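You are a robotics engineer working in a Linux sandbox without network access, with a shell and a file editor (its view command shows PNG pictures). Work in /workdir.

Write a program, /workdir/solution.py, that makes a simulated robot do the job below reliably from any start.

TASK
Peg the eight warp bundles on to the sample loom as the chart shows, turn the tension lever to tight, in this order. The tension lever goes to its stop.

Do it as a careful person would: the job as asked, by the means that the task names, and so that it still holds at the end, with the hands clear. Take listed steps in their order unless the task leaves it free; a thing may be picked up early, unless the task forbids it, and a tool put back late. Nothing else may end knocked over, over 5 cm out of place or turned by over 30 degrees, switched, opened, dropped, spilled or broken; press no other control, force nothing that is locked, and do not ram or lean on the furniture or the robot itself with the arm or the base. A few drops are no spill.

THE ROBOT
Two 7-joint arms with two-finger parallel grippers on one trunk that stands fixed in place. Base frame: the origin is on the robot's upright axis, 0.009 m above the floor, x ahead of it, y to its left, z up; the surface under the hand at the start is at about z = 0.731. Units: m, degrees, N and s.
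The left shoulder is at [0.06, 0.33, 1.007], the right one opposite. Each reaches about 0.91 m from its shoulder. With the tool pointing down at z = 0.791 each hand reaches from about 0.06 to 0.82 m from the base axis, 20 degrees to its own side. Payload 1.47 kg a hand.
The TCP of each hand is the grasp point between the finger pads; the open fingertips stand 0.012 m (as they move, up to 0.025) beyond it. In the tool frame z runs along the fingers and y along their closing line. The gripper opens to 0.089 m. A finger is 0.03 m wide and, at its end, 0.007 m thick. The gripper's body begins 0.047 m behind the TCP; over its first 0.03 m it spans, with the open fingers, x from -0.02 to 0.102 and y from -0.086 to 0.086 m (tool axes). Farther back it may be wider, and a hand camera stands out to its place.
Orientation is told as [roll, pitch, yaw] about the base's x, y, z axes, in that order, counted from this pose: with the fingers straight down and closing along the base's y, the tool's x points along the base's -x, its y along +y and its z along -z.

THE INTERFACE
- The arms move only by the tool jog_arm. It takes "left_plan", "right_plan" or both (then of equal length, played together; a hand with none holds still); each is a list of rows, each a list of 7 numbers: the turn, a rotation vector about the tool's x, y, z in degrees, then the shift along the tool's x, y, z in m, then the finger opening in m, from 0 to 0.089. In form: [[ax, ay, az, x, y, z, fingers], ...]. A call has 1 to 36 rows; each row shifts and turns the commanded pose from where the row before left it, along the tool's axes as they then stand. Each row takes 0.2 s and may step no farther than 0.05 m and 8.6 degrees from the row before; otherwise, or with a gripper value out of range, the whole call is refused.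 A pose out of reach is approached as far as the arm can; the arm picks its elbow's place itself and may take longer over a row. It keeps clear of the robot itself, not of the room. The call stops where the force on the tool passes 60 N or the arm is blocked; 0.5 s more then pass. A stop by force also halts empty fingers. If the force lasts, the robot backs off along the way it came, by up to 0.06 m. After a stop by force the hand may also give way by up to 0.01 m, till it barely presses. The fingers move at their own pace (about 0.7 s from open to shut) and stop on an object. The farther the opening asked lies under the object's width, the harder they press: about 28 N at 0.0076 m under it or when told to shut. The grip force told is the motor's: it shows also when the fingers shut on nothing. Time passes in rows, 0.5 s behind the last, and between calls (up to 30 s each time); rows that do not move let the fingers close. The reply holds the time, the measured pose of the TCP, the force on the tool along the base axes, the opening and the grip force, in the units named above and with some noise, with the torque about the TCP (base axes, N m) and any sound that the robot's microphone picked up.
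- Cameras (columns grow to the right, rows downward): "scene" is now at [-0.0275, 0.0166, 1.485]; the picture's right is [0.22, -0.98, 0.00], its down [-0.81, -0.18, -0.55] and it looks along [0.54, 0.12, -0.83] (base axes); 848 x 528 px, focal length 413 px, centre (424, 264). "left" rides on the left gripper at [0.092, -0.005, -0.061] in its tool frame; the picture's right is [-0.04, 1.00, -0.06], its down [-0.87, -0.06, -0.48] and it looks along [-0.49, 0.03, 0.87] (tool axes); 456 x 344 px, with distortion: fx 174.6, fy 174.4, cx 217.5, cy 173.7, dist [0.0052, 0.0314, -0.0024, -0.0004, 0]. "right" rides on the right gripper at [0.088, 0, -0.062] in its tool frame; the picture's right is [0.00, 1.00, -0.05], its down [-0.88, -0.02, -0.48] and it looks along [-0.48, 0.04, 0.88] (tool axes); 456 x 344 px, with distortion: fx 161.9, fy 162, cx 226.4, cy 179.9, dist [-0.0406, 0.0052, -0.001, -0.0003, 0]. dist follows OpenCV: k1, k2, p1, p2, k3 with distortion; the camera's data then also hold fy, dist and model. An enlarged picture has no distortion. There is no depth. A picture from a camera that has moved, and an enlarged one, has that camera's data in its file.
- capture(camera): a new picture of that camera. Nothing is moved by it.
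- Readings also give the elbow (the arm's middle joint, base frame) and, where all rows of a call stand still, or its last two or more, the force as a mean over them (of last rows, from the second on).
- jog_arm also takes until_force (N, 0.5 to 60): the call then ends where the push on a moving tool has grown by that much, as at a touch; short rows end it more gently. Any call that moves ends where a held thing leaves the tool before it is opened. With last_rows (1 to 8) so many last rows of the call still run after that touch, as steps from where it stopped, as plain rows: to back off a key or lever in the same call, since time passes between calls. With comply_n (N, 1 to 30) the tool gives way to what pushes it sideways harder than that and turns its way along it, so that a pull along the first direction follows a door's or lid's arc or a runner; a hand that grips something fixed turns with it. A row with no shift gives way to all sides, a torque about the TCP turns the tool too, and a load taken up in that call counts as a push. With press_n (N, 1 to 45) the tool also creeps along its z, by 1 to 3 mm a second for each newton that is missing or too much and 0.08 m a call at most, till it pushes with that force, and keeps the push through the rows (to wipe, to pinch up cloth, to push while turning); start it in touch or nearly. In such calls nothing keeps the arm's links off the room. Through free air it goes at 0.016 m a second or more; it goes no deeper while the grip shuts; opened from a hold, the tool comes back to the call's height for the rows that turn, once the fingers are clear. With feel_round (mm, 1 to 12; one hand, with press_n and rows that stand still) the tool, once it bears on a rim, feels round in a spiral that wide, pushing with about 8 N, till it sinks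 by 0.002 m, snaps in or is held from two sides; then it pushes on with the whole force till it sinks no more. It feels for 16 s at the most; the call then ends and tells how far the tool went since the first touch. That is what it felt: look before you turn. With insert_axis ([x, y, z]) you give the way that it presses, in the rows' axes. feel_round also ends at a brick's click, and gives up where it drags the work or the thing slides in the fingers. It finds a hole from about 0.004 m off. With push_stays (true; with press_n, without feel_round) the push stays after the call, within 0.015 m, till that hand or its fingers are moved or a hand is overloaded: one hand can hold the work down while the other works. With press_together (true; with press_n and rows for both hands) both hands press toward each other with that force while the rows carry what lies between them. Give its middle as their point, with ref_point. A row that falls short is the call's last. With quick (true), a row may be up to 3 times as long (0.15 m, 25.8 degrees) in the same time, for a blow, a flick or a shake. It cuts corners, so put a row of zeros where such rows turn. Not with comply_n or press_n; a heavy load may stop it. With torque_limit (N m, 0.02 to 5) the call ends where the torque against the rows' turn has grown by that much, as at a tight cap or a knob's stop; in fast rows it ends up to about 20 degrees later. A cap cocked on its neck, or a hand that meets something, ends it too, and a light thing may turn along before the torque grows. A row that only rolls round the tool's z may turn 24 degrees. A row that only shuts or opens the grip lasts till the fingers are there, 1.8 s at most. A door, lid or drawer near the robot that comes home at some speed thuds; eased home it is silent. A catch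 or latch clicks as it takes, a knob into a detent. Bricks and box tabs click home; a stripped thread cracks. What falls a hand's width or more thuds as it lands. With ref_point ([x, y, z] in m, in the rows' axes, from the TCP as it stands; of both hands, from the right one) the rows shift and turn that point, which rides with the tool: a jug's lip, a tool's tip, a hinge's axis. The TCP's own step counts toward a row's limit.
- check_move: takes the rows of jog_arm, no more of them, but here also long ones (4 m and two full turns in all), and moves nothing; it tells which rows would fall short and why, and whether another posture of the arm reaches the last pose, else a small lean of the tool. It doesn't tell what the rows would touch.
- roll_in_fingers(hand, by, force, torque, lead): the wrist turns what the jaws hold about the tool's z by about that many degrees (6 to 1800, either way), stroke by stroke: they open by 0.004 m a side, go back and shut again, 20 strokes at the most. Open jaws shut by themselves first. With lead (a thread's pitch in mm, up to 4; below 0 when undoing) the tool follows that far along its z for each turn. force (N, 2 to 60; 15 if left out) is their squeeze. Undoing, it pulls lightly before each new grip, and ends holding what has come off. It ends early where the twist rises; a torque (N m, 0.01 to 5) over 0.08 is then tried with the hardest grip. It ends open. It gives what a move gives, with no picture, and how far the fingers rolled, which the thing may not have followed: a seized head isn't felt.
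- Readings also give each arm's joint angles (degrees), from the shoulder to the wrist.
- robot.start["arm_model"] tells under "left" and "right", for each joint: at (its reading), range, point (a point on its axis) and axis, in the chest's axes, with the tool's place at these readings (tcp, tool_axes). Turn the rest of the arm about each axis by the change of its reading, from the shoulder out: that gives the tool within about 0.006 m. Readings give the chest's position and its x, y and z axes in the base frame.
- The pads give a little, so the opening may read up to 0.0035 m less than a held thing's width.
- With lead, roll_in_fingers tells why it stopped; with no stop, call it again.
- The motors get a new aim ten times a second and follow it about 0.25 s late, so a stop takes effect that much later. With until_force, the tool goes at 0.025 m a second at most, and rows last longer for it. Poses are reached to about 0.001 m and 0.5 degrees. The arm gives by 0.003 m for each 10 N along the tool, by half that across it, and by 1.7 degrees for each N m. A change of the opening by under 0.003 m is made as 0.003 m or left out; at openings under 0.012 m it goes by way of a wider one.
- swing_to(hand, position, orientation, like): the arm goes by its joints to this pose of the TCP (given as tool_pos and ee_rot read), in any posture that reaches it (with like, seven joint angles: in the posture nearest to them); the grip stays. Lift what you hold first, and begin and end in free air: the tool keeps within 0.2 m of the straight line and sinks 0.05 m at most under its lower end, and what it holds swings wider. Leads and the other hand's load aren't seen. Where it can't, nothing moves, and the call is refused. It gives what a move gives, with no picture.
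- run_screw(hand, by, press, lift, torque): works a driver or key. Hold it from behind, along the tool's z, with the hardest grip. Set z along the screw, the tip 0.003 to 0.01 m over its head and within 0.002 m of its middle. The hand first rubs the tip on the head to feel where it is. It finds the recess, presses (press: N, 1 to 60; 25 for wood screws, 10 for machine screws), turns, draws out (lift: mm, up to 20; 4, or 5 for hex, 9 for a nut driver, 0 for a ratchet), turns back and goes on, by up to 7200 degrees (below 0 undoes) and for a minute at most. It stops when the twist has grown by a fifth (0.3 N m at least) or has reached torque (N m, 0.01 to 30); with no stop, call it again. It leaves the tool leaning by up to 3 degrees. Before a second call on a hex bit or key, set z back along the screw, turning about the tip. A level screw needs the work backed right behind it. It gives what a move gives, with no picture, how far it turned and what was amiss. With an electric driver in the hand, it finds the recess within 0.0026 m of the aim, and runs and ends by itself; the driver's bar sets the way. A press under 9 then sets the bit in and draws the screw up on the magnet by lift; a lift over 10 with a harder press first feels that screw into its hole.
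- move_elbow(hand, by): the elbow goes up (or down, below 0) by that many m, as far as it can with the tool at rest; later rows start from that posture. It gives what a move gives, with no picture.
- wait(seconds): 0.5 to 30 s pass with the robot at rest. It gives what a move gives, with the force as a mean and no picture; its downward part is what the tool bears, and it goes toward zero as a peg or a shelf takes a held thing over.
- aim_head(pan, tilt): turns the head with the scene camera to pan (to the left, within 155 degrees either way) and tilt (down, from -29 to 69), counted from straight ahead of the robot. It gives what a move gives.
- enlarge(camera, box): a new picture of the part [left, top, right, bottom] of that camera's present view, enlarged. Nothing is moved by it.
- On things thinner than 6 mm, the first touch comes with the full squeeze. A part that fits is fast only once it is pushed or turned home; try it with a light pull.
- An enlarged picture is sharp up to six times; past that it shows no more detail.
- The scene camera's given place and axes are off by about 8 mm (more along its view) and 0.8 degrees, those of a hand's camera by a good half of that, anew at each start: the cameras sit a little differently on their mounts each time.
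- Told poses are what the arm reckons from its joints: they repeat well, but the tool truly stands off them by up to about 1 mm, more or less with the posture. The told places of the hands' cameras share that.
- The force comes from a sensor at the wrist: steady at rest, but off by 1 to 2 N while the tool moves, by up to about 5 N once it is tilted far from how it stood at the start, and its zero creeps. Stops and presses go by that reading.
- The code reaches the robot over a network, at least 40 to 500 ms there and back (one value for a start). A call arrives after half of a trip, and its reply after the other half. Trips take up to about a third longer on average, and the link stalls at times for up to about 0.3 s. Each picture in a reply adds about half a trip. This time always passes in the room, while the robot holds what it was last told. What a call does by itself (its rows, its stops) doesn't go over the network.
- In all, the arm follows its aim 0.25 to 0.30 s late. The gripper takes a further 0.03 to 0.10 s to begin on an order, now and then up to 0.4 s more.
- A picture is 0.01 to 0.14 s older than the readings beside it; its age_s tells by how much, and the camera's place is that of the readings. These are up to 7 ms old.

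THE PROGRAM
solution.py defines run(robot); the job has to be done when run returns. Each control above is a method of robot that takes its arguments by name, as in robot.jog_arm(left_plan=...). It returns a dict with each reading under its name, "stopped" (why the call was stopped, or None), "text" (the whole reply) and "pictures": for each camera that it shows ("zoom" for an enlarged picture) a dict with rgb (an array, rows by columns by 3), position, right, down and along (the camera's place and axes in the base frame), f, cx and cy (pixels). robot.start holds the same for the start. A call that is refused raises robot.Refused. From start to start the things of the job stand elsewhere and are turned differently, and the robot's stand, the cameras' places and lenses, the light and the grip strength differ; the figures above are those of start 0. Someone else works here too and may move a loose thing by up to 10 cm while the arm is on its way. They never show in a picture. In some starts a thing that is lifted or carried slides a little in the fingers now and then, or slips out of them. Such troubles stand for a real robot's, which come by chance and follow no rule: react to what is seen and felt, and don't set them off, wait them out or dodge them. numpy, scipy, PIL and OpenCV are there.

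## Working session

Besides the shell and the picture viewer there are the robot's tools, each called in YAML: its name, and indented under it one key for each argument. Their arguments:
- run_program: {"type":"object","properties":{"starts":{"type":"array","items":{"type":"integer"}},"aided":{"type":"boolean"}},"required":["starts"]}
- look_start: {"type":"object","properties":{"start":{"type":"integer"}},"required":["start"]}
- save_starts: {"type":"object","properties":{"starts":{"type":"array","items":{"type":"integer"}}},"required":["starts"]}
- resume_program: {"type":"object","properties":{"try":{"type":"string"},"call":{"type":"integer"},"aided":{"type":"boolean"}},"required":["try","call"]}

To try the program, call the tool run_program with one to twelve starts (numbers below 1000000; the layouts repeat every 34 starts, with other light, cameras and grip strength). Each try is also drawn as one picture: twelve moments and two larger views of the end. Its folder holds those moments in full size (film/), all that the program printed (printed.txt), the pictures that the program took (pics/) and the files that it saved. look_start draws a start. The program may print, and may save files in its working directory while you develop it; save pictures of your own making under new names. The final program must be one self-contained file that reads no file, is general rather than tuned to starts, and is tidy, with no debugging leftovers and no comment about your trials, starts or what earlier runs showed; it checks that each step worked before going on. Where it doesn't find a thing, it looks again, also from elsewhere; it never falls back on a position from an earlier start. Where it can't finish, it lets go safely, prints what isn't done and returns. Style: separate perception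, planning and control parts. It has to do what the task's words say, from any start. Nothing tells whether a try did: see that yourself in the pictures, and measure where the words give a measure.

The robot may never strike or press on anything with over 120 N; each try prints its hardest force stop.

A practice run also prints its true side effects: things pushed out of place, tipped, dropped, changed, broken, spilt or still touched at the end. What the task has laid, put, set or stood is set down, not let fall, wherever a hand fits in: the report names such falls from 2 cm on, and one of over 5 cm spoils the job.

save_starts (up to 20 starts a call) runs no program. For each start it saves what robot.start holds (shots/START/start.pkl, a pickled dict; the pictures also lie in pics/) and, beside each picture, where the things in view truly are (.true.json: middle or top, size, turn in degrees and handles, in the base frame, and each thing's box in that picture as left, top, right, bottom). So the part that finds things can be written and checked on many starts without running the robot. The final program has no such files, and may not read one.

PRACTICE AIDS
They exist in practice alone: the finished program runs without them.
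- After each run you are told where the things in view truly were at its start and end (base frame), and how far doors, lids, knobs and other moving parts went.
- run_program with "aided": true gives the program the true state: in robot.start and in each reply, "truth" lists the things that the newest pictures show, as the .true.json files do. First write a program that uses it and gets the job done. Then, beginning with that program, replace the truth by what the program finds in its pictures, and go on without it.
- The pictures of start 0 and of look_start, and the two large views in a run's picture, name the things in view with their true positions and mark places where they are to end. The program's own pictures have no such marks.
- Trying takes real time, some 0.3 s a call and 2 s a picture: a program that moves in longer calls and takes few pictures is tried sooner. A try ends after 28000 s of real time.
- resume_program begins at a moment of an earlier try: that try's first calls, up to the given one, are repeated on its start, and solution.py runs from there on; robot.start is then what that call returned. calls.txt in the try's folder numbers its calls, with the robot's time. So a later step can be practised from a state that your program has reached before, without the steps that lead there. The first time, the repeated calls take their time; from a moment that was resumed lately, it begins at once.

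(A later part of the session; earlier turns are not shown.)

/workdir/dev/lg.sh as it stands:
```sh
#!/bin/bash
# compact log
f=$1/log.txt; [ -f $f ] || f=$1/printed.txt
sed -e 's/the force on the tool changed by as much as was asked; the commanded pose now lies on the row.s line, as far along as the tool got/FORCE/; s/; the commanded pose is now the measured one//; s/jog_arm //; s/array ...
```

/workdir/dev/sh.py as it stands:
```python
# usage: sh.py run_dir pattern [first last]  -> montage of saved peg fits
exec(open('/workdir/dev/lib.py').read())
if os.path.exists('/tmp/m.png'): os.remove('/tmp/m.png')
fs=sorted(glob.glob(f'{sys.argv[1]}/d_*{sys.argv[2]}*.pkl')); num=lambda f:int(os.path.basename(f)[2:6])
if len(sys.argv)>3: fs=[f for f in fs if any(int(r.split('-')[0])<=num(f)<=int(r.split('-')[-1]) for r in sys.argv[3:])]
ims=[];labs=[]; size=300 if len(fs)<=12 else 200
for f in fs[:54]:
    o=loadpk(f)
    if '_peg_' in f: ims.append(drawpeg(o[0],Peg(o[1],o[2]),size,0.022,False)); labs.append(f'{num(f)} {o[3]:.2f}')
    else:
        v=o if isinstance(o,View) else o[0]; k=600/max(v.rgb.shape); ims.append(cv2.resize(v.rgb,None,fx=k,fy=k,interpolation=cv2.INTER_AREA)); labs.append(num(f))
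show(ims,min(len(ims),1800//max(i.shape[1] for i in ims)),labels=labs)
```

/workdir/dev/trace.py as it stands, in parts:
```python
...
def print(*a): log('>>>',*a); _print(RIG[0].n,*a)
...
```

run_program:
  starts: [0,1,2,3,4,5,6,7,8,9,10,11]

```text
start 0: the program ran to its end; ended at 2670 s after 1598 calls; force stops 0; side effects: none; picture: runs/019_start0/film.png
truly, at the start (base frame, m): warp bundle middle [0.52, 0.491, 0.74]; warp peg middle [0.56, 0.601, 0.744], turned 131.0 degrees; warp peg middle [0.48, 0.381, 0.738], turned -49.0 degrees; warp bundle middle [0.532, -0.129, 0.74]; warp peg middle [0.502, -0.217, 0.744], turned 134.0 degrees; warp peg middle [0.532, -0.016, 0.738], turned 153.0 degrees; warp bundle middle [0.59, 0.553, 0.743]; warp peg middle [0.479, 0.535, 0.744], turned -97.0 degrees; warp peg middle [0.701, 0.548, 0.738], turned -150.0 degrees; warp bundle middle [0.602, -0.172, 0.744]; warp peg middle [0.496, -0.147, 0.744], turned 155.0 degrees; warp peg middle [0.709, -0.178, 0.738], turned 165.0 degrees; warp bundle middle [0.548, 0.341, 0.733]; warp peg middle [0.435, 0.363, 0.738], turned 107.0 degrees; warp peg middle [0.669, 0.334, 0.738], turned -89.0 degrees; warp bundle middle [0.314, -0.078, 0.707]
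truly, at the end (base frame, m): warp bundle middle [0.54, 0.278, 0.803]; warp peg middle [0.652, 0.278, 0.816], turned -75.0 degrees; warp peg middle [0.423, 0.277, 0.815], turned -13.0 degrees; warp bundle middle [0.653, 0.079, 0.792]; warp peg middle [0.674, 0.093, 0.766], turned 168.0 degrees; warp peg middle [0.654, 0.099, 0.815], turned -104.0 degrees; warp bundle middle [0.537, 0.22, 0.801]; warp peg middle [0.653, 0.219, 0.816], turned 45.0 degrees; warp peg middle [0.423, 0.217, 0.815], turned -163.0 degrees; warp bundle middle [0.538, 0.188, 0.801]; warp peg middle [0.423, 0.187, 0.815], turned 105.0 degrees; warp peg middle [0.653, 0.189, 0.816], turned 14.0 degrees; warp bundle middle [0.538, 0.159, 0.801]; warp peg middle [0.654, 0.159, 0.815], turned 106.0 degrees; warp peg middle [0.424, 0.157, 0.815], turned -45.0 degrees; warp bundle middle [0.538, 0.129, 0.801]
416 Trying again: the fingers met something on their way down.
684 Trying again: the fingers met something on their way down.
722 Trying again: the fingers met something on their way down.
760 Trying again: the fingers met something on their way down.
1073 Trying again: the fingers did not get hold.
1145 Trying again: the fingers did not get hold.
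1211 Trying again: no bundle is to be seen that can be taken.
1275 Trying again: no bundle is to be seen that can be taken.
1339 Trying again: no bundle is to be seen that can be taken.
1403 Trying again: no bundle is to be seen that can be taken.
1467 Trying again: no bundle is to be seen that can be taken.
1531 Trying again: no bundle is to be seen that can be taken.
1595 Trying again: no bundle is to be seen that can be taken.

start 1: the program ran to its end; ended at 2757 s after 1687 calls; force stops 0; side effects: none; picture: runs/019_start1/film.png
truly, at the start (base frame, m): warp bundle middle [0.478, 0.448, 0.739]; warp peg middle [0.416, 0.471, 0.744], turned 61.0 degrees; warp peg middle [0.531, 0.511, 0.744], turned 11.0 degrees; warp bundle middle [0.629, -0.241, 0.748]; warp peg middle [0.574, -0.257, 0.744], turned -157.0 degrees; warp peg middle [0.734, -0.235, 0.738], turned -59.0 degrees; warp bundle middle [0.448, 0.362, 0.734]; warp peg middle [0.333, 0.373, 0.738], turned 169.0 degrees; warp peg middle [0.565, 0.354, 0.738], turned -42.0 degrees; warp bundle middle [0.592, -0.24, 0.741]; warp peg middle [0.608, -0.331, 0.738], turned -60.0 degrees; warp peg middle [0.607, -0.22, 0.744], turned -20.0 degrees; warp bundle middle [0.539, 0.388, 0.737]; warp peg middle [0.421, 0.41, 0.744], turned 129.0 degrees; warp peg middle [0.655, 0.354, 0.738], turned -151.0 degrees; warp bundle middle [0.545, -0.161, 0.743]
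truly, at the end (base frame, m): warp bundle middle [0.502, 0.259, 0.801]; warp peg middle [0.388, 0.245, 0.815], turned -45.0 degrees; warp peg middle [0.617, 0.271, 0.815], turned -177.0 degrees; warp bundle middle [0.505, 0.228, 0.801]; warp peg middle [0.392, 0.215, 0.816], turned -103.0 degrees; warp peg middle [0.62, 0.242, 0.815], turned 42.0 degrees; warp bundle middle [0.508, 0.2, 0.801]; warp peg middle [0.624, 0.212, 0.815], turned -170.0 degrees; warp peg middle [0.395, 0.186, 0.815], turned -136.0 degrees; warp bundle middle [0.512, 0.168, 0.802]; warp peg middle [0.399, 0.156, 0.816], turned 68.0 degrees; warp peg middle [0.627, 0.182, 0.815], turned 20.0 degrees; warp bundle middle [0.515, 0.14, 0.801]; warp peg middle [0.63, 0.152, 0.815], turned -68.0 degrees; warp peg middle [0.402, 0.126, 0.815], turned 84.0 degrees; warp bundle middle [0.611, 0.079, 0.79]
519 Trying again: the fingers met something on their way down.
922 Trying again: the fingers did not get hold.
994 Trying again: the fingers did not get hold.
1060 Trying again: no bundle is to be seen that can be taken.
1130 Trying again: the fingers did not get hold.
1196 Trying again: no bundle is to be seen that can be taken.
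1260 Trying again: no bundle is to be seen that can be taken.
1330 Trying again: the fingers did not get hold.
1402 Trying again: the fingers did not get hold.
1474 Trying again: the fingers did not get hold.
1546 Trying again: the fingers did not get hold.
1618 Trying again: the fingers did not get hold.
1684 Trying again: no bundle is to be seen that can be taken.

start 2: the program ran to its end; ended at 1762 s after 1140 calls; force stops 0; side effects: none; picture: runs/019_start2/film.png
truly, at the start (base frame, m): warp bundle middle [0.562, 0.382, 0.76]; warp peg middle [0.453, 0.383, 0.761], turned -80.0 degrees; warp peg middle [0.672, 0.379, 0.755], turned 98.0 degrees; warp bundle middle [0.612, -0.245, 0.76]; warp peg middle [0.506, -0.28, 0.761], turned -104.0 degrees; warp peg middle [0.719, -0.226, 0.755], turned 167.0 degrees; warp bundle middle [0.564, 0.533, 0.761]; warp peg middle [0.509, 0.485, 0.761], turned -98.0 degrees; warp peg middle [0.668, 0.546, 0.755], turned -79.0 degrees; warp bundle middle [0.605, -0.067, 0.75]; warp peg middle [0.497, -0.097, 0.755], turned -75.0 degrees; warp peg middle [0.719, -0.048, 0.755], turned 30.0 degrees; warp bundle middle [0.575, 0.627, 0.75]; warp peg middle [0.626, 0.647, 0.755], turned -52.0 degrees; warp peg middle [0.525, 0.577, 0.755], turned -165.0 degrees; warp bundle middle [0.552, -0.245, 0.758]
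truly, at the end (base frame, m): warp bundle middle [0.517, 0.227, 0.823]; warp peg middle [0.636, 0.237, 0.832], turned 110.0 degrees; warp peg middle [0.398, 0.217, 0.831], turned -130.0 degrees; warp bundle middle [0.519, 0.197, 0.823]; warp peg middle [0.638, 0.207, 0.832], turned 170.0 degrees; warp peg middle [0.4, 0.187, 0.831], turned 79.0 degrees; warp bundle middle [0.522, 0.167, 0.823]; warp peg middle [0.641, 0.176, 0.832], turned 172.0 degrees; warp peg middle [0.403, 0.157, 0.831], turned -68.0 degrees; warp bundle middle [0.525, 0.137, 0.824]; warp peg middle [0.644, 0.147, 0.832], turned 161.0 degrees; warp peg middle [0.405, 0.127, 0.831], turned -161.0 degrees; warp bundle middle [0.527, 0.107, 0.823]; warp peg middle [0.408, 0.097, 0.832], turned 108.0 degrees; warp peg middle [0.646, 0.117, 0.832], turned 79.0 degrees; warp bundle middle [0.529, 0.077, 0.823]
189 Trying again: the bundle is caught on something.
957 Trying again: the fingers met something on their way down.

start 3: the program ran to its end; ended at 2431 s after 1461 calls; force stops 0; side effects: none; picture: runs/019_start3/film.png
truly, at the start (base frame, m): warp bundle middle [0.582, 0.537, 0.753]; warp peg middle [0.622, 0.478, 0.758], turned -19.0 degrees; warp peg middle [0.587, 0.612, 0.752], turned -1.0 degrees; warp bundle middle [0.574, -0.279, 0.752]; warp peg middle [0.511, -0.353, 0.752], turned -91.0 degrees; warp peg middle [0.662, -0.291, 0.757], turned -43.0 degrees; warp bundle middle [0.598, 0.526, 0.758]; warp peg middle [0.491, 0.473, 0.758], turned 112.0 degrees; warp peg middle [0.697, 0.582, 0.752], turned -155.0 degrees; warp bundle middle [0.77, -0.003, 0.752]; warp peg middle [0.745, -0.01, 0.757], turned 31.0 degrees; warp peg middle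 [0.774, 0.053, 0.752], turned 170.0 degrees; warp bundle middle [0.397, 0.485, 0.759]; warp peg middle [0.368, 0.544, 0.752], turned 99.0 degrees; warp peg middle [0.364, 0.497, 0.752], turned 2.0 degrees; warp bundle middle [0.483, -0.281, 0.755]
truly, at the end (base frame, m): warp bundle middle [0.564, 0.245, 0.815]; warp peg middle [0.45, 0.237, 0.829], turned 171.0 degrees; warp peg middle [0.679, 0.254, 0.829], turned 19.0 degrees; warp bundle middle [0.566, 0.217, 0.815]; warp peg middle [0.682, 0.224, 0.829], turned 169.0 degrees; warp peg middle [0.452, 0.207, 0.829], turned -12.0 degrees; warp bundle middle [0.568, 0.186, 0.815]; warp peg middle [0.684, 0.195, 0.829], turned 165.0 degrees; warp peg middle [0.455, 0.177, 0.83], turned -70.0 degrees; warp bundle middle [0.769, -0.003, 0.752]; warp peg middle [0.746, -0.009, 0.757], turned 33.0 degrees; warp peg middle [0.774, 0.053, 0.752], turned 170.0 degrees; warp bundle middle [0.573, 0.126, 0.815]; warp peg middle [0.688, 0.134, 0.829], turned 172.0 degrees; warp peg middle [0.459, 0.117, 0.829], turned -133.0 degrees; warp bundle middle [0.575, 0.097, 0.815]
316 Trying again: the fingers met something on their way down.
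748 Trying again: there is no room for the fingers.
818 Trying again: no bundle is to be seen that can be taken.
882 Trying again: no bundle is to be seen that can be taken.
946 Trying again: no bundle is to be seen that can be taken.
1010 Trying again: no bundle is to be seen that can be taken.
1074 Trying again: no bundle is to be seen that can be taken.
1138 Trying again: no bundle is to be seen that can be taken.
1202 Trying again: no bundle is to be seen that can be taken.
1266 Trying again: no bundle is to be seen that can be taken.
1330 Trying again: no bundle is to be seen that can be taken.
1394 Trying again: no bundle is to be seen that can be taken.
1458 Trying again: no bundle is to be seen that can be taken.

start 4: the program ran to its end; ended at 2361 s after 1567 calls; force stops 0; side effects: none; picture: runs/019_start4/film.png
truly, at the start (base frame, m): warp bundle middle [0.444, 0.461, 0.753]; warp peg middle [0.413, 0.572, 0.752], turned 46.0 degrees; warp peg middle [0.496, 0.406, 0.759], turned -62.0 degrees; warp bundle middle [0.343, -0.274, 0.748]; warp peg middle [0.336, -0.28, 0.752], turned 129.0 degrees; warp peg middle [0.319, -0.311, 0.752], turned -106.0 degrees; warp bundle middle [0.416, 0.476, 0.753]; warp peg middle [0.385, 0.501, 0.758], turned 4.0 degrees; warp peg middle [0.402, 0.377, 0.758], turned -143.0 degrees; warp bundle middle [0.571, -0.246, 0.758]; warp peg middle [0.466, -0.226, 0.758], turned 154.0 degrees; warp peg middle [0.674, -0.21, 0.752], turned -63.0 degrees; warp bundle middle [0.48, 0.286, 0.747]; warp peg middle [0.414, 0.285, 0.752], turned 154.0 degrees; warp peg middle [0.547, 0.276, 0.752], turned -142.0 degrees; warp bundle middle [0.568, -0.015, 0.769]
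truly, at the end (base frame, m): warp bundle middle [0.466, 0.191, 0.816]; warp peg middle [0.351, 0.178, 0.829], turned 23.0 degrees; warp peg middle [0.579, 0.203, 0.829], turned -124.0 degrees; warp bundle middle [0.468, 0.159, 0.814]; warp peg middle [0.583, 0.172, 0.829], turned -159.0 degrees; warp peg middle [0.354, 0.148, 0.829], turned -9.0 degrees; warp bundle middle [0.471, 0.131, 0.815]; warp peg middle [0.586, 0.143, 0.829], turned -84.0 degrees; warp peg middle [0.358, 0.118, 0.829], turned -48.0 degrees; warp bundle middle [0.474, 0.101, 0.814]; warp peg middle [0.361, 0.089, 0.829], turned 140.0 degrees; warp peg middle [0.589, 0.113, 0.829], turned 109.0 degrees; warp bundle middle [0.478, 0.072, 0.815]; warp peg middle [0.364, 0.059, 0.829], turned 50.0 degrees; warp peg middle [0.593, 0.083, 0.829], turned 79.0 degrees; warp bundle middle [0.569, -0.014, 0.769]
291 Trying again: the fingers met something on their way down.
315 Trying again: the fingers met something on their way down.
819 Trying again: the fingers met something on their way down.
846 Trying again: the fingers met something on their way down.
870 Trying again: the fingers met something on their way down.
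894 Trying again: the fingers met something on their way down.
918 Trying again: the fingers met something on their way down.
942 Trying again: the fingers met something on their way down.
1308 Trying again: no bundle is to be seen that can be taken.
1372 Trying again: no bundle is to be seen that can be taken.
1436 Trying again: no bundle is to be seen that can be taken.
1500 Trying again: no bundle is to be seen that can be taken.
1564 Trying again: no bundle is to be seen that can be taken.

start 5: the program ran to its end; ended at 2600 s after 1514 calls; force stops 0; side effects: none; picture: runs/019_start5/film.png
truly, at the start (base frame, m): warp bundle middle [0.595, 0.366, 0.745]; warp peg middle [0.483, 0.38, 0.746], turned -145.0 degrees; warp peg middle [0.702, 0.355, 0.74], turned 61.0 degrees; warp bundle middle [0.513, -0.21, 0.74]; warp peg middle [0.519, -0.091, 0.74], turned 143.0 degrees; warp peg middle [0.514, -0.328, 0.747], turned -59.0 degrees; warp bundle middle [0.605, 0.48, 0.745]; warp peg middle [0.512, 0.498, 0.746], turned 139.0 degrees; warp peg middle [0.702, 0.473, 0.74], turned -168.0 degrees; warp bundle middle [0.641, -0.322, 0.737]; warp peg middle [0.65, -0.315, 0.74], turned 33.0 degrees; warp peg middle [0.655, -0.279, 0.74], turned 168.0 degrees; warp bundle middle [0.458, 0.521, 0.743]; warp peg middle [0.512, 0.591, 0.74], turned -7.0 degrees; warp peg middle [0.38, 0.494, 0.74], turned -79.0 degrees; warp bundle middle [0.468, -0.377, 0.734]
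truly, at the end (base frame, m): warp bundle middle [0.518, 0.208, 0.802]; warp peg middle [0.634, 0.195, 0.817], turned 68.0 degrees; warp peg middle [0.405, 0.221, 0.816], turned 37.0 degrees; warp bundle middle [0.516, 0.178, 0.802]; warp peg middle [0.402, 0.191, 0.816], turned -125.0 degrees; warp peg middle [0.63, 0.165, 0.817], turned 68.0 degrees; warp bundle middle [0.512, 0.15, 0.802]; warp peg middle [0.627, 0.135, 0.816], turned 99.0 degrees; warp peg middle [0.398, 0.161, 0.817], turned -81.0 degrees; warp bundle middle [0.641, -0.312, 0.737]; warp peg middle [0.649, -0.32, 0.74], turned 49.0 degrees; warp peg middle [0.655, -0.279, 0.74], turned 168.0 degrees; warp bundle middle [0.505, 0.088, 0.803]; warp peg middle [0.392, 0.102, 0.816], turned -113.0 degrees; warp peg middle [0.62, 0.076, 0.817], turned 158.0 degrees; warp bundle middle [0.502, 0.06, 0.802]
259 Trying again: the fingers met something on their way down.
792 Trying again: the fingers did not get hold.
869 Trying again: the fingers did not get hold.
935 Trying again: no bundle is to be seen that can be taken.
999 Trying again: no bundle is to be seen that can be taken.
1063 Trying again: no bundle is to be seen that can be taken.
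1127 Trying again: no bundle is to be seen that can be taken.
1191 Trying again: no bundle is to be seen that can be taken.
1255 Trying again: no bundle is to be seen that can be taken.
1319 Trying again: no bundle is to be seen that can be taken.
1383 Trying again: no bundle is to be seen that can be taken.
1447 Trying again: no bundle is to be seen that can be taken.
1511 Trying again: no bundle is to be seen that can be taken.

start 6: the program ran to its end; ended at 1922 s after 1127 calls; force stops 0; side effects: none; picture: runs/019_start6/film.png
truly, at the start (base frame, m): warp bundle middle [0.487, 0.422, 0.754]; warp peg middle [0.37, 0.405, 0.755], turned -16.0 degrees; warp peg middle [0.598, 0.428, 0.749], turned 121.0 degrees; warp bundle middle [0.371, -0.239, 0.755]; warp peg middle [0.357, -0.352, 0.749], turned 120.0 degrees; warp peg middle [0.386, -0.126, 0.755], turned -40.0 degrees; warp bundle middle [0.329, 0.452, 0.76]; warp peg middle [0.311, 0.357, 0.749], turned 80.0 degrees; warp peg middle [0.388, 0.477, 0.755], turned -31.0 degrees; warp bundle middle [0.525, -0.192, 0.755]; warp peg middle [0.405, -0.199, 0.755], turned -67.0 degrees; warp peg middle [0.637, -0.193, 0.749], turned -134.0 degrees; warp bundle middle [0.445, 0.422, 0.754]; warp peg middle [0.36, 0.459, 0.755], turned -179.0 degrees; warp peg middle [0.472, 0.448, 0.755], turned 99.0 degrees; warp bundle middle [0.415, -0.233, 0.749]
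truly, at the end (base frame, m): warp bundle middle [0.442, 0.258, 0.818]; warp peg middle [0.561, 0.266, 0.826], turned 140.0 degrees; warp peg middle [0.323, 0.25, 0.826], turned -12.0 degrees; warp bundle middle [0.444, 0.228, 0.818]; warp peg middle [0.563, 0.236, 0.826], turned -67.0 degrees; warp peg middle [0.325, 0.22, 0.826], turned -69.0 degrees; warp bundle middle [0.446, 0.198, 0.818]; warp peg middle [0.327, 0.19, 0.826], turned 123.0 degrees; warp peg middle [0.565, 0.207, 0.826], turned 155.0 degrees; warp bundle middle [0.448, 0.168, 0.818]; warp peg middle [0.329, 0.16, 0.826], turned -107.0 degrees; warp peg middle [0.567, 0.176, 0.826], turned -161.0 degrees; warp bundle middle [0.45, 0.138, 0.818]; warp peg middle [0.331, 0.13, 0.826], turned -131.0 degrees; warp peg middle [0.569, 0.147, 0.826], turned 110.0 degrees; warp bundle middle [0.452, 0.108, 0.818]
47 Trying again: the fingers met something on their way down.
759 Trying again: the fingers met something on their way down.
835 Trying again: the fingers met something on their way down.
907 Trying again: the fingers met something on their way down.
942 Trying again: there is no room for the fingers.

start 7: the program ran to its end; ended at 2911 s after 1962 calls; force stops 0; side effects: none; picture: runs/019_start7/film.png
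truly, at the start (base frame, m): warp bundle middle [0.417, 0.43, 0.753]; warp peg middle [0.343, 0.473, 0.758], turned -128.0 degrees; warp peg middle [0.47, 0.471, 0.758], turned 98.0 degrees; warp bundle middle [0.553, -0.299, 0.756]; warp peg middle [0.485, -0.363, 0.752], turned -77.0 degrees; warp peg middle [0.658, -0.297, 0.752], turned -178.0 degrees; warp bundle middle [0.402, 0.415, 0.754]; warp peg middle [0.392, 0.397, 0.758], turned 6.0 degrees; warp peg middle [0.424, 0.332, 0.752], turned -75.0 degrees; warp bundle middle [0.41, -0.103, 0.755]; warp peg middle [0.329, -0.103, 0.752], turned -79.0 degrees; warp peg middle [0.439, -0.06, 0.752], turned 176.0 degrees; warp bundle middle [0.431, 0.308, 0.747]; warp peg middle [0.317, 0.295, 0.752], turned 153.0 degrees; warp peg middle [0.505, 0.338, 0.752], turned 109.0 degrees; warp bundle middle [0.478, -0.354, 0.75]
truly, at the end (base frame, m): warp bundle middle [0.439, 0.23, 0.816]; warp peg middle [0.324, 0.221, 0.829], turned -72.0 degrees; warp peg middle [0.554, 0.236, 0.834], turned 63.0 degrees; warp bundle middle [0.44, 0.2, 0.815]; warp peg middle [0.555, 0.206, 0.829], turned -10.0 degrees; warp peg middle [0.325, 0.191, 0.829], turned -71.0 degrees; warp bundle middle [0.442, 0.169, 0.815]; warp peg middle [0.557, 0.176, 0.829], turned 146.0 degrees; warp peg middle [0.327, 0.161, 0.829], turned -59.0 degrees; warp bundle middle [0.443, 0.137, 0.816]; warp peg middle [0.559, 0.145, 0.829], turned 168.0 degrees; warp peg middle [0.329, 0.131, 0.83], turned 123.0 degrees; warp bundle middle [0.444, 0.109, 0.814]; warp peg middle [0.331, 0.101, 0.83], turned -70.0 degrees; warp peg middle [0.56, 0.116, 0.829], turned -159.0 degrees; warp bundle middle [0.447, 0.079, 0.814]
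1170 Trying again: the fingers met something on their way down.
1241 Trying again: the fingers met something on their way down.
1313 Trying again: the fingers did not get hold.
1384 Trying again: the fingers met something on their way down.
1456 Trying again: the fingers did not get hold.
1527 Trying again: the fingers met something on their way down.
1598 Trying again: the fingers met something on their way down.
1670 Trying again: the fingers did not get hold.
1741 Trying again: the fingers met something on their way down.
1812 Trying again: the fingers met something on their way down.
1884 Trying again: the fingers did not get hold.
1955 Trying again: the fingers met something on their way down.

start 8: the program ran to its end; ended at 1735 s after 980 calls; force stops 0; side effects: none; picture: runs/019_start8/film.png
truly, at the start (base frame, m): warp bundle middle [0.495, 0.384, 0.756]; warp peg middle [0.488, 0.38, 0.756], turned -7.0 degrees; warp peg middle [0.57, 0.356, 0.75], turned -124.0 degrees; warp bundle middle [0.562, -0.274, 0.757]; warp peg middle [0.454, -0.289, 0.756], turned 158.0 degrees; warp peg middle [0.65, -0.308, 0.75], turned 131.0 degrees; warp bundle middle [0.458, 0.375, 0.755]; warp peg middle [0.53, 0.322, 0.75], turned 52.0 degrees; warp peg middle [0.435, 0.385, 0.759], turned -153.0 degrees; warp bundle middle [0.54, -0.238, 0.756]; warp peg middle [0.433, -0.276, 0.756], turned -176.0 degrees; warp peg middle [0.656, -0.223, 0.75], turned -86.0 degrees; warp bundle middle [0.491, 0.365, 0.756]; warp peg middle [0.401, 0.371, 0.756], turned 109.0 degrees; warp peg middle [0.604, 0.388, 0.75], turned 76.0 degrees; warp bundle middle [0.628, -0.322, 0.752]
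truly, at the end (base frame, m): warp bundle middle [0.425, 0.207, 0.818]; warp peg middle [0.306, 0.194, 0.827], turned 170.0 degrees; warp peg middle [0.544, 0.219, 0.827], turned -159.0 degrees; warp bundle middle [0.428, 0.177, 0.819]; warp peg middle [0.309, 0.165, 0.827], turned 20.0 degrees; warp peg middle [0.547, 0.189, 0.827], turned -133.0 degrees; warp bundle middle [0.431, 0.147, 0.819]; warp peg middle [0.312, 0.135, 0.827], turned -35.0 degrees; warp peg middle [0.55, 0.159, 0.827], turned 35.0 degrees; warp bundle middle [0.434, 0.117, 0.818]; warp peg middle [0.315, 0.105, 0.827], turned -19.0 degrees; warp peg middle [0.553, 0.13, 0.827], turned -66.0 degrees; warp bundle middle [0.437, 0.087, 0.819]; warp peg middle [0.318, 0.075, 0.827], turned -131.0 degrees; warp peg middle [0.556, 0.1, 0.827], turned 118.0 degrees; warp bundle middle [0.44, 0.058, 0.819]
250 Trying again: the fingers met something on their way down.
278 Trying again: the fingers met something on their way down.

start 9: the program ran to its end; ended at 2017 s after 1092 calls; force stops 0; side effects: none; picture: runs/019_start9/film.png
truly, at the start (base frame, m): warp bundle middle [0.542, 0.38, 0.744]; warp peg middle [0.441, 0.418, 0.744], turned 175.0 degrees; warp peg middle [0.651, 0.364, 0.738], turned 137.0 degrees; warp bundle middle [0.65, -0.284, 0.747]; warp peg middle [0.702, -0.34, 0.738], turned 148.0 degrees; warp peg middle [0.681, -0.286, 0.738], turned 60.0 degrees; warp bundle middle [0.549, 0.484, 0.744]; warp peg middle [0.469, 0.454, 0.744], turned -3.0 degrees; warp peg middle [0.652, 0.507, 0.738], turned 179.0 degrees; warp bundle middle [0.574, -0.231, 0.744]; warp peg middle [0.463, -0.265, 0.744], turned 33.0 degrees; warp peg middle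 [0.684, -0.224, 0.738], turned 166.0 degrees; warp bundle middle [0.499, 0.285, 0.733]; warp peg middle [0.439, 0.289, 0.738], turned 97.0 degrees; warp peg middle [0.603, 0.283, 0.738], turned 34.0 degrees; warp bundle middle [0.562, -0.165, 0.739]
truly, at the end (base frame, m): warp bundle middle [0.491, 0.206, 0.807]; warp peg middle [0.371, 0.201, 0.815], turned -135.0 degrees; warp peg middle [0.61, 0.212, 0.815], turned 14.0 degrees; warp bundle middle [0.492, 0.176, 0.807]; warp peg middle [0.373, 0.171, 0.815], turned -163.0 degrees; warp peg middle [0.612, 0.182, 0.815], turned 126.0 degrees; warp bundle middle [0.493, 0.146, 0.807]; warp peg middle [0.613, 0.152, 0.815], turned -133.0 degrees; warp peg middle [0.374, 0.141, 0.815], turned -26.0 degrees; warp bundle middle [0.495, 0.116, 0.807]; warp peg middle [0.375, 0.111, 0.815], turned -74.0 degrees; warp peg middle [0.614, 0.122, 0.815], turned 48.0 degrees; warp bundle middle [0.496, 0.086, 0.807]; warp peg middle [0.377, 0.081, 0.815], turned -142.0 degrees; warp peg middle [0.616, 0.092, 0.815], turned -74.0 degrees; warp bundle middle [0.497, 0.056, 0.807]
910 Trying again: the fingers met something on their way down.
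937 Trying again: the fingers met something on their way down.

start 10: the program ran to its end; ended at 2821 s after 1587 calls; force stops 0; side effects: none; picture: runs/019_start10/film.png
truly, at the start (base frame, m): warp bundle middle [0.515, 0.423, 0.746]; warp peg middle [0.611, 0.417, 0.741], turned 162.0 degrees; warp peg middle [0.481, 0.48, 0.741], turned 28.0 degrees; warp bundle middle [0.511, -0.382, 0.746]; warp peg middle [0.424, -0.337, 0.747], turned -160.0 degrees; warp peg middle [0.62, -0.405, 0.741], turned -87.0 degrees; warp bundle middle [0.442, 0.445, 0.74]; warp peg middle [0.479, 0.335, 0.747], turned 122.0 degrees; warp bundle middle [0.356, -0.271, 0.746]; warp peg middle [0.415, -0.195, 0.741], turned 110.0 degrees; warp peg middle [0.261, -0.297, 0.741], turned 17.0 degrees; warp bundle middle [0.381, 0.197, 0.736]; warp peg middle [0.494, 0.183, 0.741], turned -85.0 degrees; warp peg middle [0.263, 0.216, 0.741], turned -106.0 degrees; warp bundle middle [0.341, -0.411, 0.74]; warp peg middle [0.251, -0.468, 0.741], turned -138.0 degrees
truly, at the end (base frame, m): warp bundle middle [0.442, 0.116, 0.803]; warp peg middle [0.327, 0.121, 0.818], turned -172.0 degrees; warp peg middle [0.557, 0.112, 0.818], turned -77.0 degrees; warp bundle middle [0.44, 0.079, 0.803]; warp peg middle [0.328, 0.08, 0.816], turned -45.0 degrees; warp peg middle [0.556, 0.082, 0.818], turned 165.0 degrees; warp bundle middle [0.44, 0.056, 0.803]; warp peg middle [0.555, 0.052, 0.818], turned 168.0 degrees; warp peg middle [0.325, 0.061, 0.818], turned -166.0 degrees; warp bundle middle [0.438, 0.027, 0.804]; warp peg middle [0.554, 0.022, 0.818], turned 102.0 degrees; warp peg middle [0.324, 0.031, 0.818], turned -162.0 degrees; warp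 bundle middle [0.381, 0.197, 0.736]; warp peg middle [0.492, 0.183, 0.741], turned -85.0 degrees; warp peg middle [0.265, 0.216, 0.741], turned -106.0 degrees; warp bundle middle [0.435, -0.033, 0.804]
497 Trying again: the fingers met something on their way down.
638 Trying again: the fingers met something on their way down.
900 Trying again: the fingers met something on their way down.
975 Trying again: the fingers met something on their way down.
1005 Trying again: the fingers did not get hold.
1077 Trying again: the fingers met something on their way down.
1149 Trying again: the fingers met something on their way down.
1221 Trying again: the fingers met something on their way down.
1293 Trying again: the fingers met something on their way down.
1365 Trying again: the fingers met something on their way down.
1437 Trying again: the fingers met something on their way down.
1509 Trying again: the fingers met something on their way down.
1581 Trying again: the fingers met something on their way down.

start 11: the program ran to its end; ended at 2827 s after 1678 calls; force stops 0; side effects: none; picture: runs/019_start11/film.png
truly, at the start (base frame, m): warp bundle middle [0.604, 0.466, 0.745]; warp peg middle [0.497, 0.483, 0.746], turned 111.0 degrees; warp peg middle [0.698, 0.444, 0.74], turned 0.0 degrees; warp bundle middle [0.595, -0.034, 0.735]; warp peg middle [0.683, -0.009, 0.74], turned 94.0 degrees; warp peg middle [0.575, -0.02, 0.745], turned -6.0 degrees; warp bundle middle [0.713, 0.342, 0.735]; warp peg middle [0.707, 0.357, 0.74], turned -61.0 degrees; warp peg middle [0.732, 0.334, 0.744], turned 51.0 degrees; warp bundle middle [0.632, -0.148, 0.745]; warp peg middle [0.555, -0.189, 0.746], turned -168.0 degrees; warp peg middle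 [0.732, -0.165, 0.74], turned -166.0 degrees; warp bundle middle [0.592, 0.522, 0.741]; warp peg middle [0.527, 0.451, 0.746], turned 133.0 degrees; warp peg middle [0.608, 0.596, 0.74], turned 70.0 degrees; warp bundle middle [0.448, -0.081, 0.742]
truly, at the end (base frame, m): warp bundle middle [0.559, 0.247, 0.802]; warp peg middle [0.675, 0.254, 0.818], turned 112.0 degrees; warp peg middle [0.445, 0.239, 0.817], turned -101.0 degrees; warp bundle middle [0.56, 0.217, 0.804]; warp peg middle [0.677, 0.224, 0.817], turned 167.0 degrees; warp peg middle [0.447, 0.209, 0.817], turned 157.0 degrees; warp bundle middle [0.713, 0.342, 0.735]; warp peg middle [0.707, 0.357, 0.74], turned -61.0 degrees; warp peg middle [0.732, 0.334, 0.744], turned 51.0 degrees; warp bundle middle [0.565, 0.156, 0.802]; warp peg middle [0.451, 0.149, 0.817], turned -101.0 degrees; warp peg middle [0.68, 0.164, 0.817], turned 75.0 degrees; warp bundle middle [0.566, 0.127, 0.802]; warp peg middle [0.682, 0.133, 0.817], turned 19.0 degrees; warp peg middle [0.453, 0.12, 0.817], turned 109.0 degrees; warp bundle middle [0.448, -0.081, 0.742]
271 Trying again: the fingers did not get hold.
342 Trying again: the fingers did not get hold.
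565 Trying again: the fingers did not get hold.
869 Trying again: the fingers did not get hold.
910 Trying again: the fingers met something on their way down.
947 Trying again: the fingers did not get hold.
1168 Trying again: the fingers did not get hold.
1240 Trying again: the fingers did not get hold.
1312 Trying again: the fingers did not get hold.
1384 Trying again: the fingers did not get hold.
1456 Trying again: the fingers did not get hold.
1528 Trying again: the fingers did not get hold.
1600 Trying again: the fingers did not get hold.
1672 Trying again: the fingers did not get hold.
```

```bash
cd /workdir; for s in 0 1 3 4 5 7 10 11; do echo "== $s"; bash dev/lg.sh runs/019_start$s | grep -E "CHOOSE|>>>|! pinch|pinched" | cut -c1-150 | awk '/CHOOSE/{c=$0;next} /pinched/{next} /! pinch/{p=$0;next} {print c " || " substr(p,1,400) " || " $0; p=""}' | sed 's/Trying again: the fingers//; s/ t=[0-9]*//g' | cut -c1-260 | grep -v "no bundle" | head -9; done
```

```text
== 0
[411] CHOOSE left lane 2 peg 1.07 [ 0.0646 0.3659 -0.043 ] [ 0. 0. -1.] || [416] ! pinch row 15 (left hand): FORCE [] [(0.026, ([-0.1, -1. , 3.4])), (0.0304, ([ 0.3, -0.1, 0.2]))] || [416] >>>  met something on their way down.
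[678] CHOOSE left lane 4 peg 4.33 [ 0.0323 0.1975 -0.0449] [ 0.18 -0.16 -0.97] || [684] ! pinch row 14 (left hand): FORCE [] [(0.026, ([ 0.1, -0.3, 1.3])), (0.0889, ([ 0.2, 0.1, -0.2]))] || [684] >>>  met something on their way down.
[716] CHOOSE left lane 4 peg 6.79 [ 0.0331 0.1974 -0.0449] [ 0.17 -0.17 -0.97] || [722] ! pinch row 14 (left hand): FORCE [] [(0.0255, ([-0.6, -0.1, 1.6])), (0.0889, ([ 0.4, 0. , -0.5]))] || [722] >>>  met something on their way down.
[754] CHOOSE left lane 2 peg 2.91 [ 0.2743 0.3727 -0.048 ] [ 0. 0. -1.] || [760] ! pinch row 15 (left hand): FORCE [] [(0.026, ([ 0.1, -0.5, 1.3])), (0.0889, ([ 0.3, 0.3, -0.1]))] || [760] >>>  met something on their way down.
[1067] CHOOSE right lane 1 CORD 2.96 [ 0.1965 -0.105 0.058 ] [-0. -0. -1.] ||  || [1073] >>>  did not get hold.
[1139] CHOOSE right lane 1 CORD 5.46 [ 0.1959 -0.1053 0.058 ] [-0. -0. -1.] ||  || [1145] >>>  did not get hold.
== 1
[514] CHOOSE left lane 2 peg 1.21 [-0.0437 0.2226 -0.0468] [-0.12 -0.12 -0.98] || [519] ! pinch row 14 (left hand): FORCE [] [(0.026, ([ 0. , -0.9, 0.9])), (0.0296, ([-0.3, -0.1, -0.3]))] || [519] >>>  met something on their way down.
[916] CHOOSE right lane 5 CORD 3.32 [ 0.2014 -0.1077 0.058 ] [-0. -0. -1.] || [773] ! pinch row 15 (left hand): FORCE [] [(0.0257, ([-1.1, -1. , 1.1])), (0.0884, ([-0.4, -0.5, 0.2]))] || [922] >>>  did not get hold.
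[988] CHOOSE right lane 5 CORD 5.86 [ 0.2002 -0.097 0.058 ] [-0. -0. -1.] ||  || [994] >>>  did not get hold.
[1124] CHOOSE right lane 5 CORD 8.35 [ 0.2006 -0.0988 0.058 ] [-0. -0. -1.] ||  || [1130] >>>  did not get hold.
[1324] CHOOSE right lane 5 CORD 10.83 [ 0.2005 -0.0965 0.058 ] [-0. -0. -1.] ||  || [1330] >>>  did not get hold.
[1396] CHOOSE right lane 5 CORD 13.3 [ 0.2006 -0.0964 0.058 ] [-0. -0. -1.] ||  || [1402] >>>  did not get hold.
[1468] CHOOSE right lane 5 CORD 15.89 [ 0.2005 -0.0978 0.058 ] [-0. -0. -1.] ||  || [1474] >>>  did not get hold.
[1540] CHOOSE right lane 5 CORD 18.39 [ 0.2005 -0.0986 0.058 ] [-0. -0. -1.] ||  || [1546] >>>  did not get hold.
[1612] CHOOSE right lane 5 CORD 20.7 [ 0.2032 -0.1113 0.058 ] [-0. -0. -1.] ||  || [1618] >>>  did not get hold.
== 3
[311] CHOOSE right lane 3 peg 2.34 [ 0.2891 -0.1778 -0.0449] [ 0.24 0.04 -0.97] || [316] ! pinch row 14 (right hand): FORCE [] [(0.0304, ([ 0. , -0.9, -0.5])), (0.0259, ([ 0.1, -0.7, 0.9]))] || [316] >>>  met something on their way down.
[744] CHOOSE right lane 3 peg 5.56 [ 0.2896 -0.1777 -0.0449] [ 0.24 0.05 -0.97] ||  || [748] >>> Trying again: there is no room for the fingers.
== 4
[285] CHOOSE left lane 4 peg 0.83 [ 0.0775 0.2128 -0.0468] [-0.05 -0.17 -0.98] || [291] ! pinch row 15 (left hand): FORCE [] [(0.0257, ([-0.1, -0.1, 1. ])), (0.0888, ([0.2, 0.1, 0.4]))] || [291] >>>  met something on their way down.
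[310] CHOOSE left lane 4 peg 1.66 [ 0.2065 0.1841 -0.049 ] [ 0. 0. -1.] || [315] ! pinch row 15 (left hand): FORCE [] [(0.0259, ([ 0. , -0.4, 2.3])), (0.0888, ([0.3, 0.1, 0.5]))] || [315] >>>  met something on their way down.
[814] CHOOSE left lane 2 peg 0.96 [ 0.0479 0.421 -0.043 ] [ 0. 0. -1.] || [819] ! pinch row 15 (left hand): FORCE [] [(0.0257, ([ 0.7, -0.4, 0.1])), (0.0295, ([-0.2, -0.1, 0.1]))] || [819] >>>  met something on their way down.
[841] CHOOSE left lane 2 peg 1.38 [ 0.0673 0.3029 -0.043 ] [ 0. 0. -1.] || [846] ! pinch row 14 (left hand): FORCE [] [(0.0257, ([ 0.5, -0.3, 1. ])), (0.0888, ([-0.2, 0.2, -0.1]))] || [846] >>>  met something on their way down.
[865] CHOOSE left lane 2 peg 3.46 [ 0.0482 0.421 -0.043 ] [ 0. 0. -1.] || [870] ! pinch row 15 (left hand): FORCE [] [(0.0257, ([ 0.7, -0.2, 0. ])), (0.0888, ([-0.1, 0.1, 0. ]))] || [870] >>>  met something on their way down.
[889] CHOOSE left lane 2 peg 3.88 [ 0.0668 0.3024 -0.043 ] [ 0. 0. -1.] || [894] ! pinch row 14 (left hand): FORCE [] [(0.0259, ([ 0.7, -0.5, 1.2])), (0.0888, ([ 0.3, 0. , -0.2]))] || [894] >>>  met something on their way down.
[913] CHOOSE left lane 2 peg 5.96 [ 0.0483 0.4208 -0.043 ] [ 0. 0. -1.] || [918] ! pinch row 15 (left hand): FORCE [] [(0.0269, ([ 0.8, -0.4, 0. ])), (0.0888, ([ 0.2, 0.3, -0.5]))] || [918] >>>  met something on their way down.
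[937] CHOOSE left lane 2 peg 5.94 [ 0.0673 0.3022 -0.043 ] [ 0. 0. -1.] || [942] ! pinch row 15 (left hand): FORCE [] [(0.0257, ([ 0.9, -0.4, 0. ])), (0.0888, ([ 0.1, 0.2, -0.2]))] || [942] >>>  met something on their way down.
== 5
[254] CHOOSE right lane 6 peg 1.93 [ 0.2349 -0.2099 -0.0465] [ 0.12 0.01 -0.99] || [259] ! pinch row 15 (right hand): FORCE [] [(0.0304, ([ 1. , 0.6, -0.5])), (0.0257, ([ 0.2, 0.1, -0.1]))] || [259] >>>  met something on their way down.
[786] CHOOSE right lane 3 CORD 3.97 [ 0.2658 -0.436 -0.049 ] [-0. -0. -1.] || [791] ! pinch row 15 (right hand): FORCE [] [(0.0304, ([ 0.5, -0.5, -0.3])), (0.0261, ([ 0.3, -0.8, 2. ]))] || [792] >>>  did not get hold.
[862] CHOOSE right lane 3 CORD 6.22 [ 0.2717 -0.4313 -0.049 ] [-0. -0. -1.] || [868] ! pinch row 15 (right hand): FORCE [] [(0.0889, ([ 0.4, -0.3, 0. ])), (0.0257, ([ 0.6, -0.5, 1.6]))] || [869] >>>  did not get hold.
== 7
[1166] CHOOSE left lane 0 CORD 3.03 [0.2119 0.1261 0.034 ] [-0. -0. -1.] || [1170] ! pinch row 11 (left hand): FORCE [] [(0.0255, ([-0.8, 1.1, -1.3])), (0.0888, ([-0.3, -0.5, -0.4]))] || [1170] >>>  met something on their way down.
[1237] CHOOSE left lane 0 CORD 3.06 [0.2338 0.128 0.034 ] [-0. -0. -1.] || [1241] ! pinch row 11 (left hand): FORCE [] [(0.026, ([-0.8, 1.5, -0.9])), (0.0888, ([-0.4, -0.3, -0.5]))] || [1241] >>>  met something on their way down.
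[1308] CHOOSE left lane 0 CORD 3.08 [0.1092 0.1226 0.048 ] [-0. -0. -1.] ||  || [1313] >>>  did not get hold.
[1380] CHOOSE left lane 0 CORD 5.53 [0.2101 0.1261 0.034 ] [-0. -0. -1.] || [1384] ! pinch row 11 (left hand): FORCE [] [(0.0255, ([-1.2, 1.6, -0.6])), (0.0888, ([-0.4, -0.4, -0.5]))] || [1384] >>>  met something on their way down.
[1451] CHOOSE left lane 0 CORD 5.54 [0.1084 0.1227 0.048 ] [-0. -0. -1.] ||  || [1456] >>>  did not get hold.
[1523] CHOOSE left lane 0 CORD 5.55 [0.2321 0.1282 0.034 ] [-0. -0. -1.] || [1527] ! pinch row 11 (left hand): FORCE [] [(0.0255, ([-1.4, 1.6, -1.2])), (0.0888, ([-0.1, -0.5, 0. ]))] || [1527] >>>  met something on their way down.
[1594] CHOOSE left lane 0 CORD 8.04 [0.2112 0.1262 0.034 ] [-0. -0. -1.] || [1598] ! pinch row 11 (left hand): FORCE [] [(0.0255, ([-0.8, 0.7, -1.9])), (0.0888, ([-0.1, -0.2, -0.2]))] || [1598] >>>  met something on their way down.
[1665] CHOOSE left lane 0 CORD 8.04 [0.1086 0.1228 0.048 ] [-0. -0. -1.] ||  || [1670] >>>  did not get hold.
[1737] CHOOSE left lane 0 CORD 8.06 [0.2329 0.1285 0.034 ] [-0. -0. -1.] || [1741] ! pinch row 11 (left hand): FORCE [] [(0.0255, ([-1. , 0.8, -2.2])), (0.0888, ([ 0.2, 0. , -0.3]))] || [1741] >>>  met something on their way down.
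== 10
[491] CHOOSE left lane 4 peg 2.76 [-0.0866 0.2075 -0.0453] [-0.33 -0.09 -0.94] || [497] ! pinch row 14 (left hand): FORCE [] [(0.0251, ([0.4, 0.3, 2.1])), (0.0888, ([ 0.4, 0.2, -0.1]))] || [497] >>>  met something on their way down.
[633] CHOOSE left lane 7 peg 1.21 [ 0.0701 0.2818 -0.043 ] [ 0. 0. -1.] || [638] ! pinch row 15 (left hand): FORCE [] [(0.0257, ([-0.5, 0.4, 0. ])), (0.0297, ([0.4, 0.4, 0. ]))] || [638] >>>  met something on their way down.
[895] CHOOSE left lane 4 peg 5.2 [-0.0867 0.208 -0.0453] [-0.33 -0.08 -0.94] || [900] ! pinch row 14 (left hand): FORCE [] [(0.0257, ([-0.2, 0.1, 1.7])), (0.0304, ([0.5, 0.2, 0.2]))] || [900] >>>  met something on their way down.
[970] CHOOSE left lane 4 peg 7.75 [-0.0864 0.2081 -0.0453] [-0.33 -0.09 -0.94] || [975] ! pinch row 14 (left hand): FORCE [] [(0.0264, ([ 0.2, -0.3, 0.2])), (0.0888, ([0.2, 0. , 0.1]))] || [975] >>>  met something on their way down.
[1000] CHOOSE left lane 4 CORD 3.29 [ 0.1666 0.1742 -0.0327] [-0. -0. -1.] ||  || [1005] >>>  did not get hold.
[1072] CHOOSE left lane 4 peg 10.26 [-0.0865 0.209 -0.0453] [-0.33 -0.09 -0.94] || [1077] ! pinch row 14 (left hand): FORCE [] [(0.0251, ([-1.1, -0.1, 1.9])), (0.0888, ([ 0.2, -0.2, 0.2]))] || [1077] >>>  met something on their way down.
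[1144] CHOOSE left lane 4 peg 12.78 [-0.0863 0.2088 -0.0453] [-0.33 -0.09 -0.94] || [1149] ! pinch row 14 (left hand): FORCE [] [(0.0261, ([ 0.3, -1.2, 1.4])), (0.0888, ([ 0.1, -0.2, 0. ]))] || [1149] >>>  met something on their way down.
[1216] CHOOSE left lane 4 peg 15.23 [-0.0866 0.2081 -0.0453] [-0.33 -0.08 -0.94] || [1221] ! pinch row 14 (left hand): FORCE [] [(0.0251, ([-0.5, -0.9, 1.9])), (0.0888, ([0.1, 0. , 0. ]))] || [1221] >>>  met something on their way down.
[1288] CHOOSE left lane 4 peg 17.67 [-0.08 0.2021 -0.0445] [-0.21 0.03 -0.98] || [1293] ! pinch row 14 (left hand): FORCE [] [(0.0261, ([ 0.7, -1. , 0.1])), (0.0888, ([0.1, 0.2, 0.1]))] || [1293] >>>  met something on their way down.
== 11
[266] CHOOSE right lane 5 CORD 3.04 [-0.002 -0.1688 0.091 ] [-0. -0. -1.] || [47] ! pinch row 15 (right hand): FORCE [] [(0.0888, ([-0.1, 0.3, -0.2])), (0.0256, ([0.3, 0. , 0.6]))] || [271] >>>  did not get hold.
[337] CHOOSE right lane 5 CORD 5.52 [-0.0018 -0.1688 0.091 ] [-0. -0. -1.] ||  || [342] >>>  did not get hold.
[559] CHOOSE right lane 1 CORD 3.12 [-0.0176 -0.4953 -0.049 ] [-0. -0. -1.] || [564] ! pinch row 15 (right hand): FORCE [] [(0.0888, ([0. , 0.3, 0. ])), (0.0264, ([-0.2, -0.8, 2.1]))] || [565] >>>  did not get hold.
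[864] CHOOSE right lane 5 CORD 8.01 [ 0.0037 -0.1686 0.091 ] [-0. -0. -1.] ||  || [869] >>>  did not get hold.
[904] CHOOSE left lane 7 peg 1.59 [ 0.1813 0.3721 -0.043 ] [ 0. 0. -1.] || [910] ! pinch row 15 (left hand): FORCE [] [(0.026, ([0.3, 0.5, 1.8])), (0.0888, ([ 0.4, -1. , 0.3]))] || [910] >>>  met something on their way down.
[942] CHOOSE right lane 5 CORD 10.53 [-0.0009 -0.1683 0.091 ] [-0. -0. -1.] ||  || [947] >>>  did not get hold.
[1162] CHOOSE right lane 5 CORD 13.04 [ 0.0014 -0.1714 0.091 ] [-0. -0. -1.] || [985] ! pinch row 15 (left hand): FORCE [] [(0.0256, ([-0.4, 0.5, 1.5])), (0.0888, ([ 0.4, -0.8, 0. ]))] || [1168] >>>  did not get hold.
[1234] CHOOSE right lane 5 CORD 15.53 [-0.0014 -0.1684 0.091 ] [-0. -0. -1.] ||  || [1240] >>>  did not get hold.
[1306] CHOOSE right lane 5 CORD 18.01 [ 0.0035 -0.1683 0.091 ] [-0. -0. -1.] ||  || [1312] >>>  did not get hold.
```

```bash
cd /workdir && ls runs/019_start0/film; python3 - <<'EOF'
from PIL import Image
import glob
ims=[]
for s in (0,1,3,4,5,7,10,11):
    f=sorted(glob.glob(f'runs/019_start{s}/film/*'))
    ims.append(Image.open(f[-1]).convert('RGB'))
print(f, ims[0].size)
EOF
```

```text
00_0s.png
01_51s.png
02_143s.png
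03_228s.png
04_386s.png
05_594s.png
06_918s.png
07_1135s.png
08_1422s.png
09_1749s.png
10_2273s.png
11_2670s.png
['runs/019_start11/film/00_0s.png', 'runs/019_start11/film/01_48s.png', 'runs/019_start11/film/02_134s.png', 'runs/019_start11/film/03_231s.png', 'runs/019_start11/film/04_380s.png', 'runs/019_start11/film/05_610s.png', 'runs/019_start11/film/06_953s.png', 'runs/019_start11/film/07_1199s.png', 'runs/019_start11/film/08_1479s.png', 'runs/019_start11/film/09_1838s.png', 'runs/019_start11/film/10_2397s.png', 'runs/019_start11/film/11_2827s.png'] (640, 400)
```

```bash
cd /workdir && grep -E "^ *(81[5-9]|82[0-2])\b" runs/019_start4/calls.txt | cut -c1-300; ls runs/019_start4/pics | wc -l; ls runs/019_start4/pics | tail -3; python3 dev/sh.py runs/019_start4 look_again 285-320 814-900; du -sh runs; df -h . | tail -1
```

```text
815 1262.6 s jog_arm
816 1264.4 s jog_arm
817 1264.5 s enlarge
818 1266.3 s jog_arm
819 1269.9 s jog_arm
820 1270.7 s jog_arm
821 1272.1 s jog_arm
822 1273.8 s jog_arm
1016
996_zoom.png
997_zoom.json
997_zoom.png
4.8G	runs
/dev/vda        252G  6.3G   75G   8% /
```

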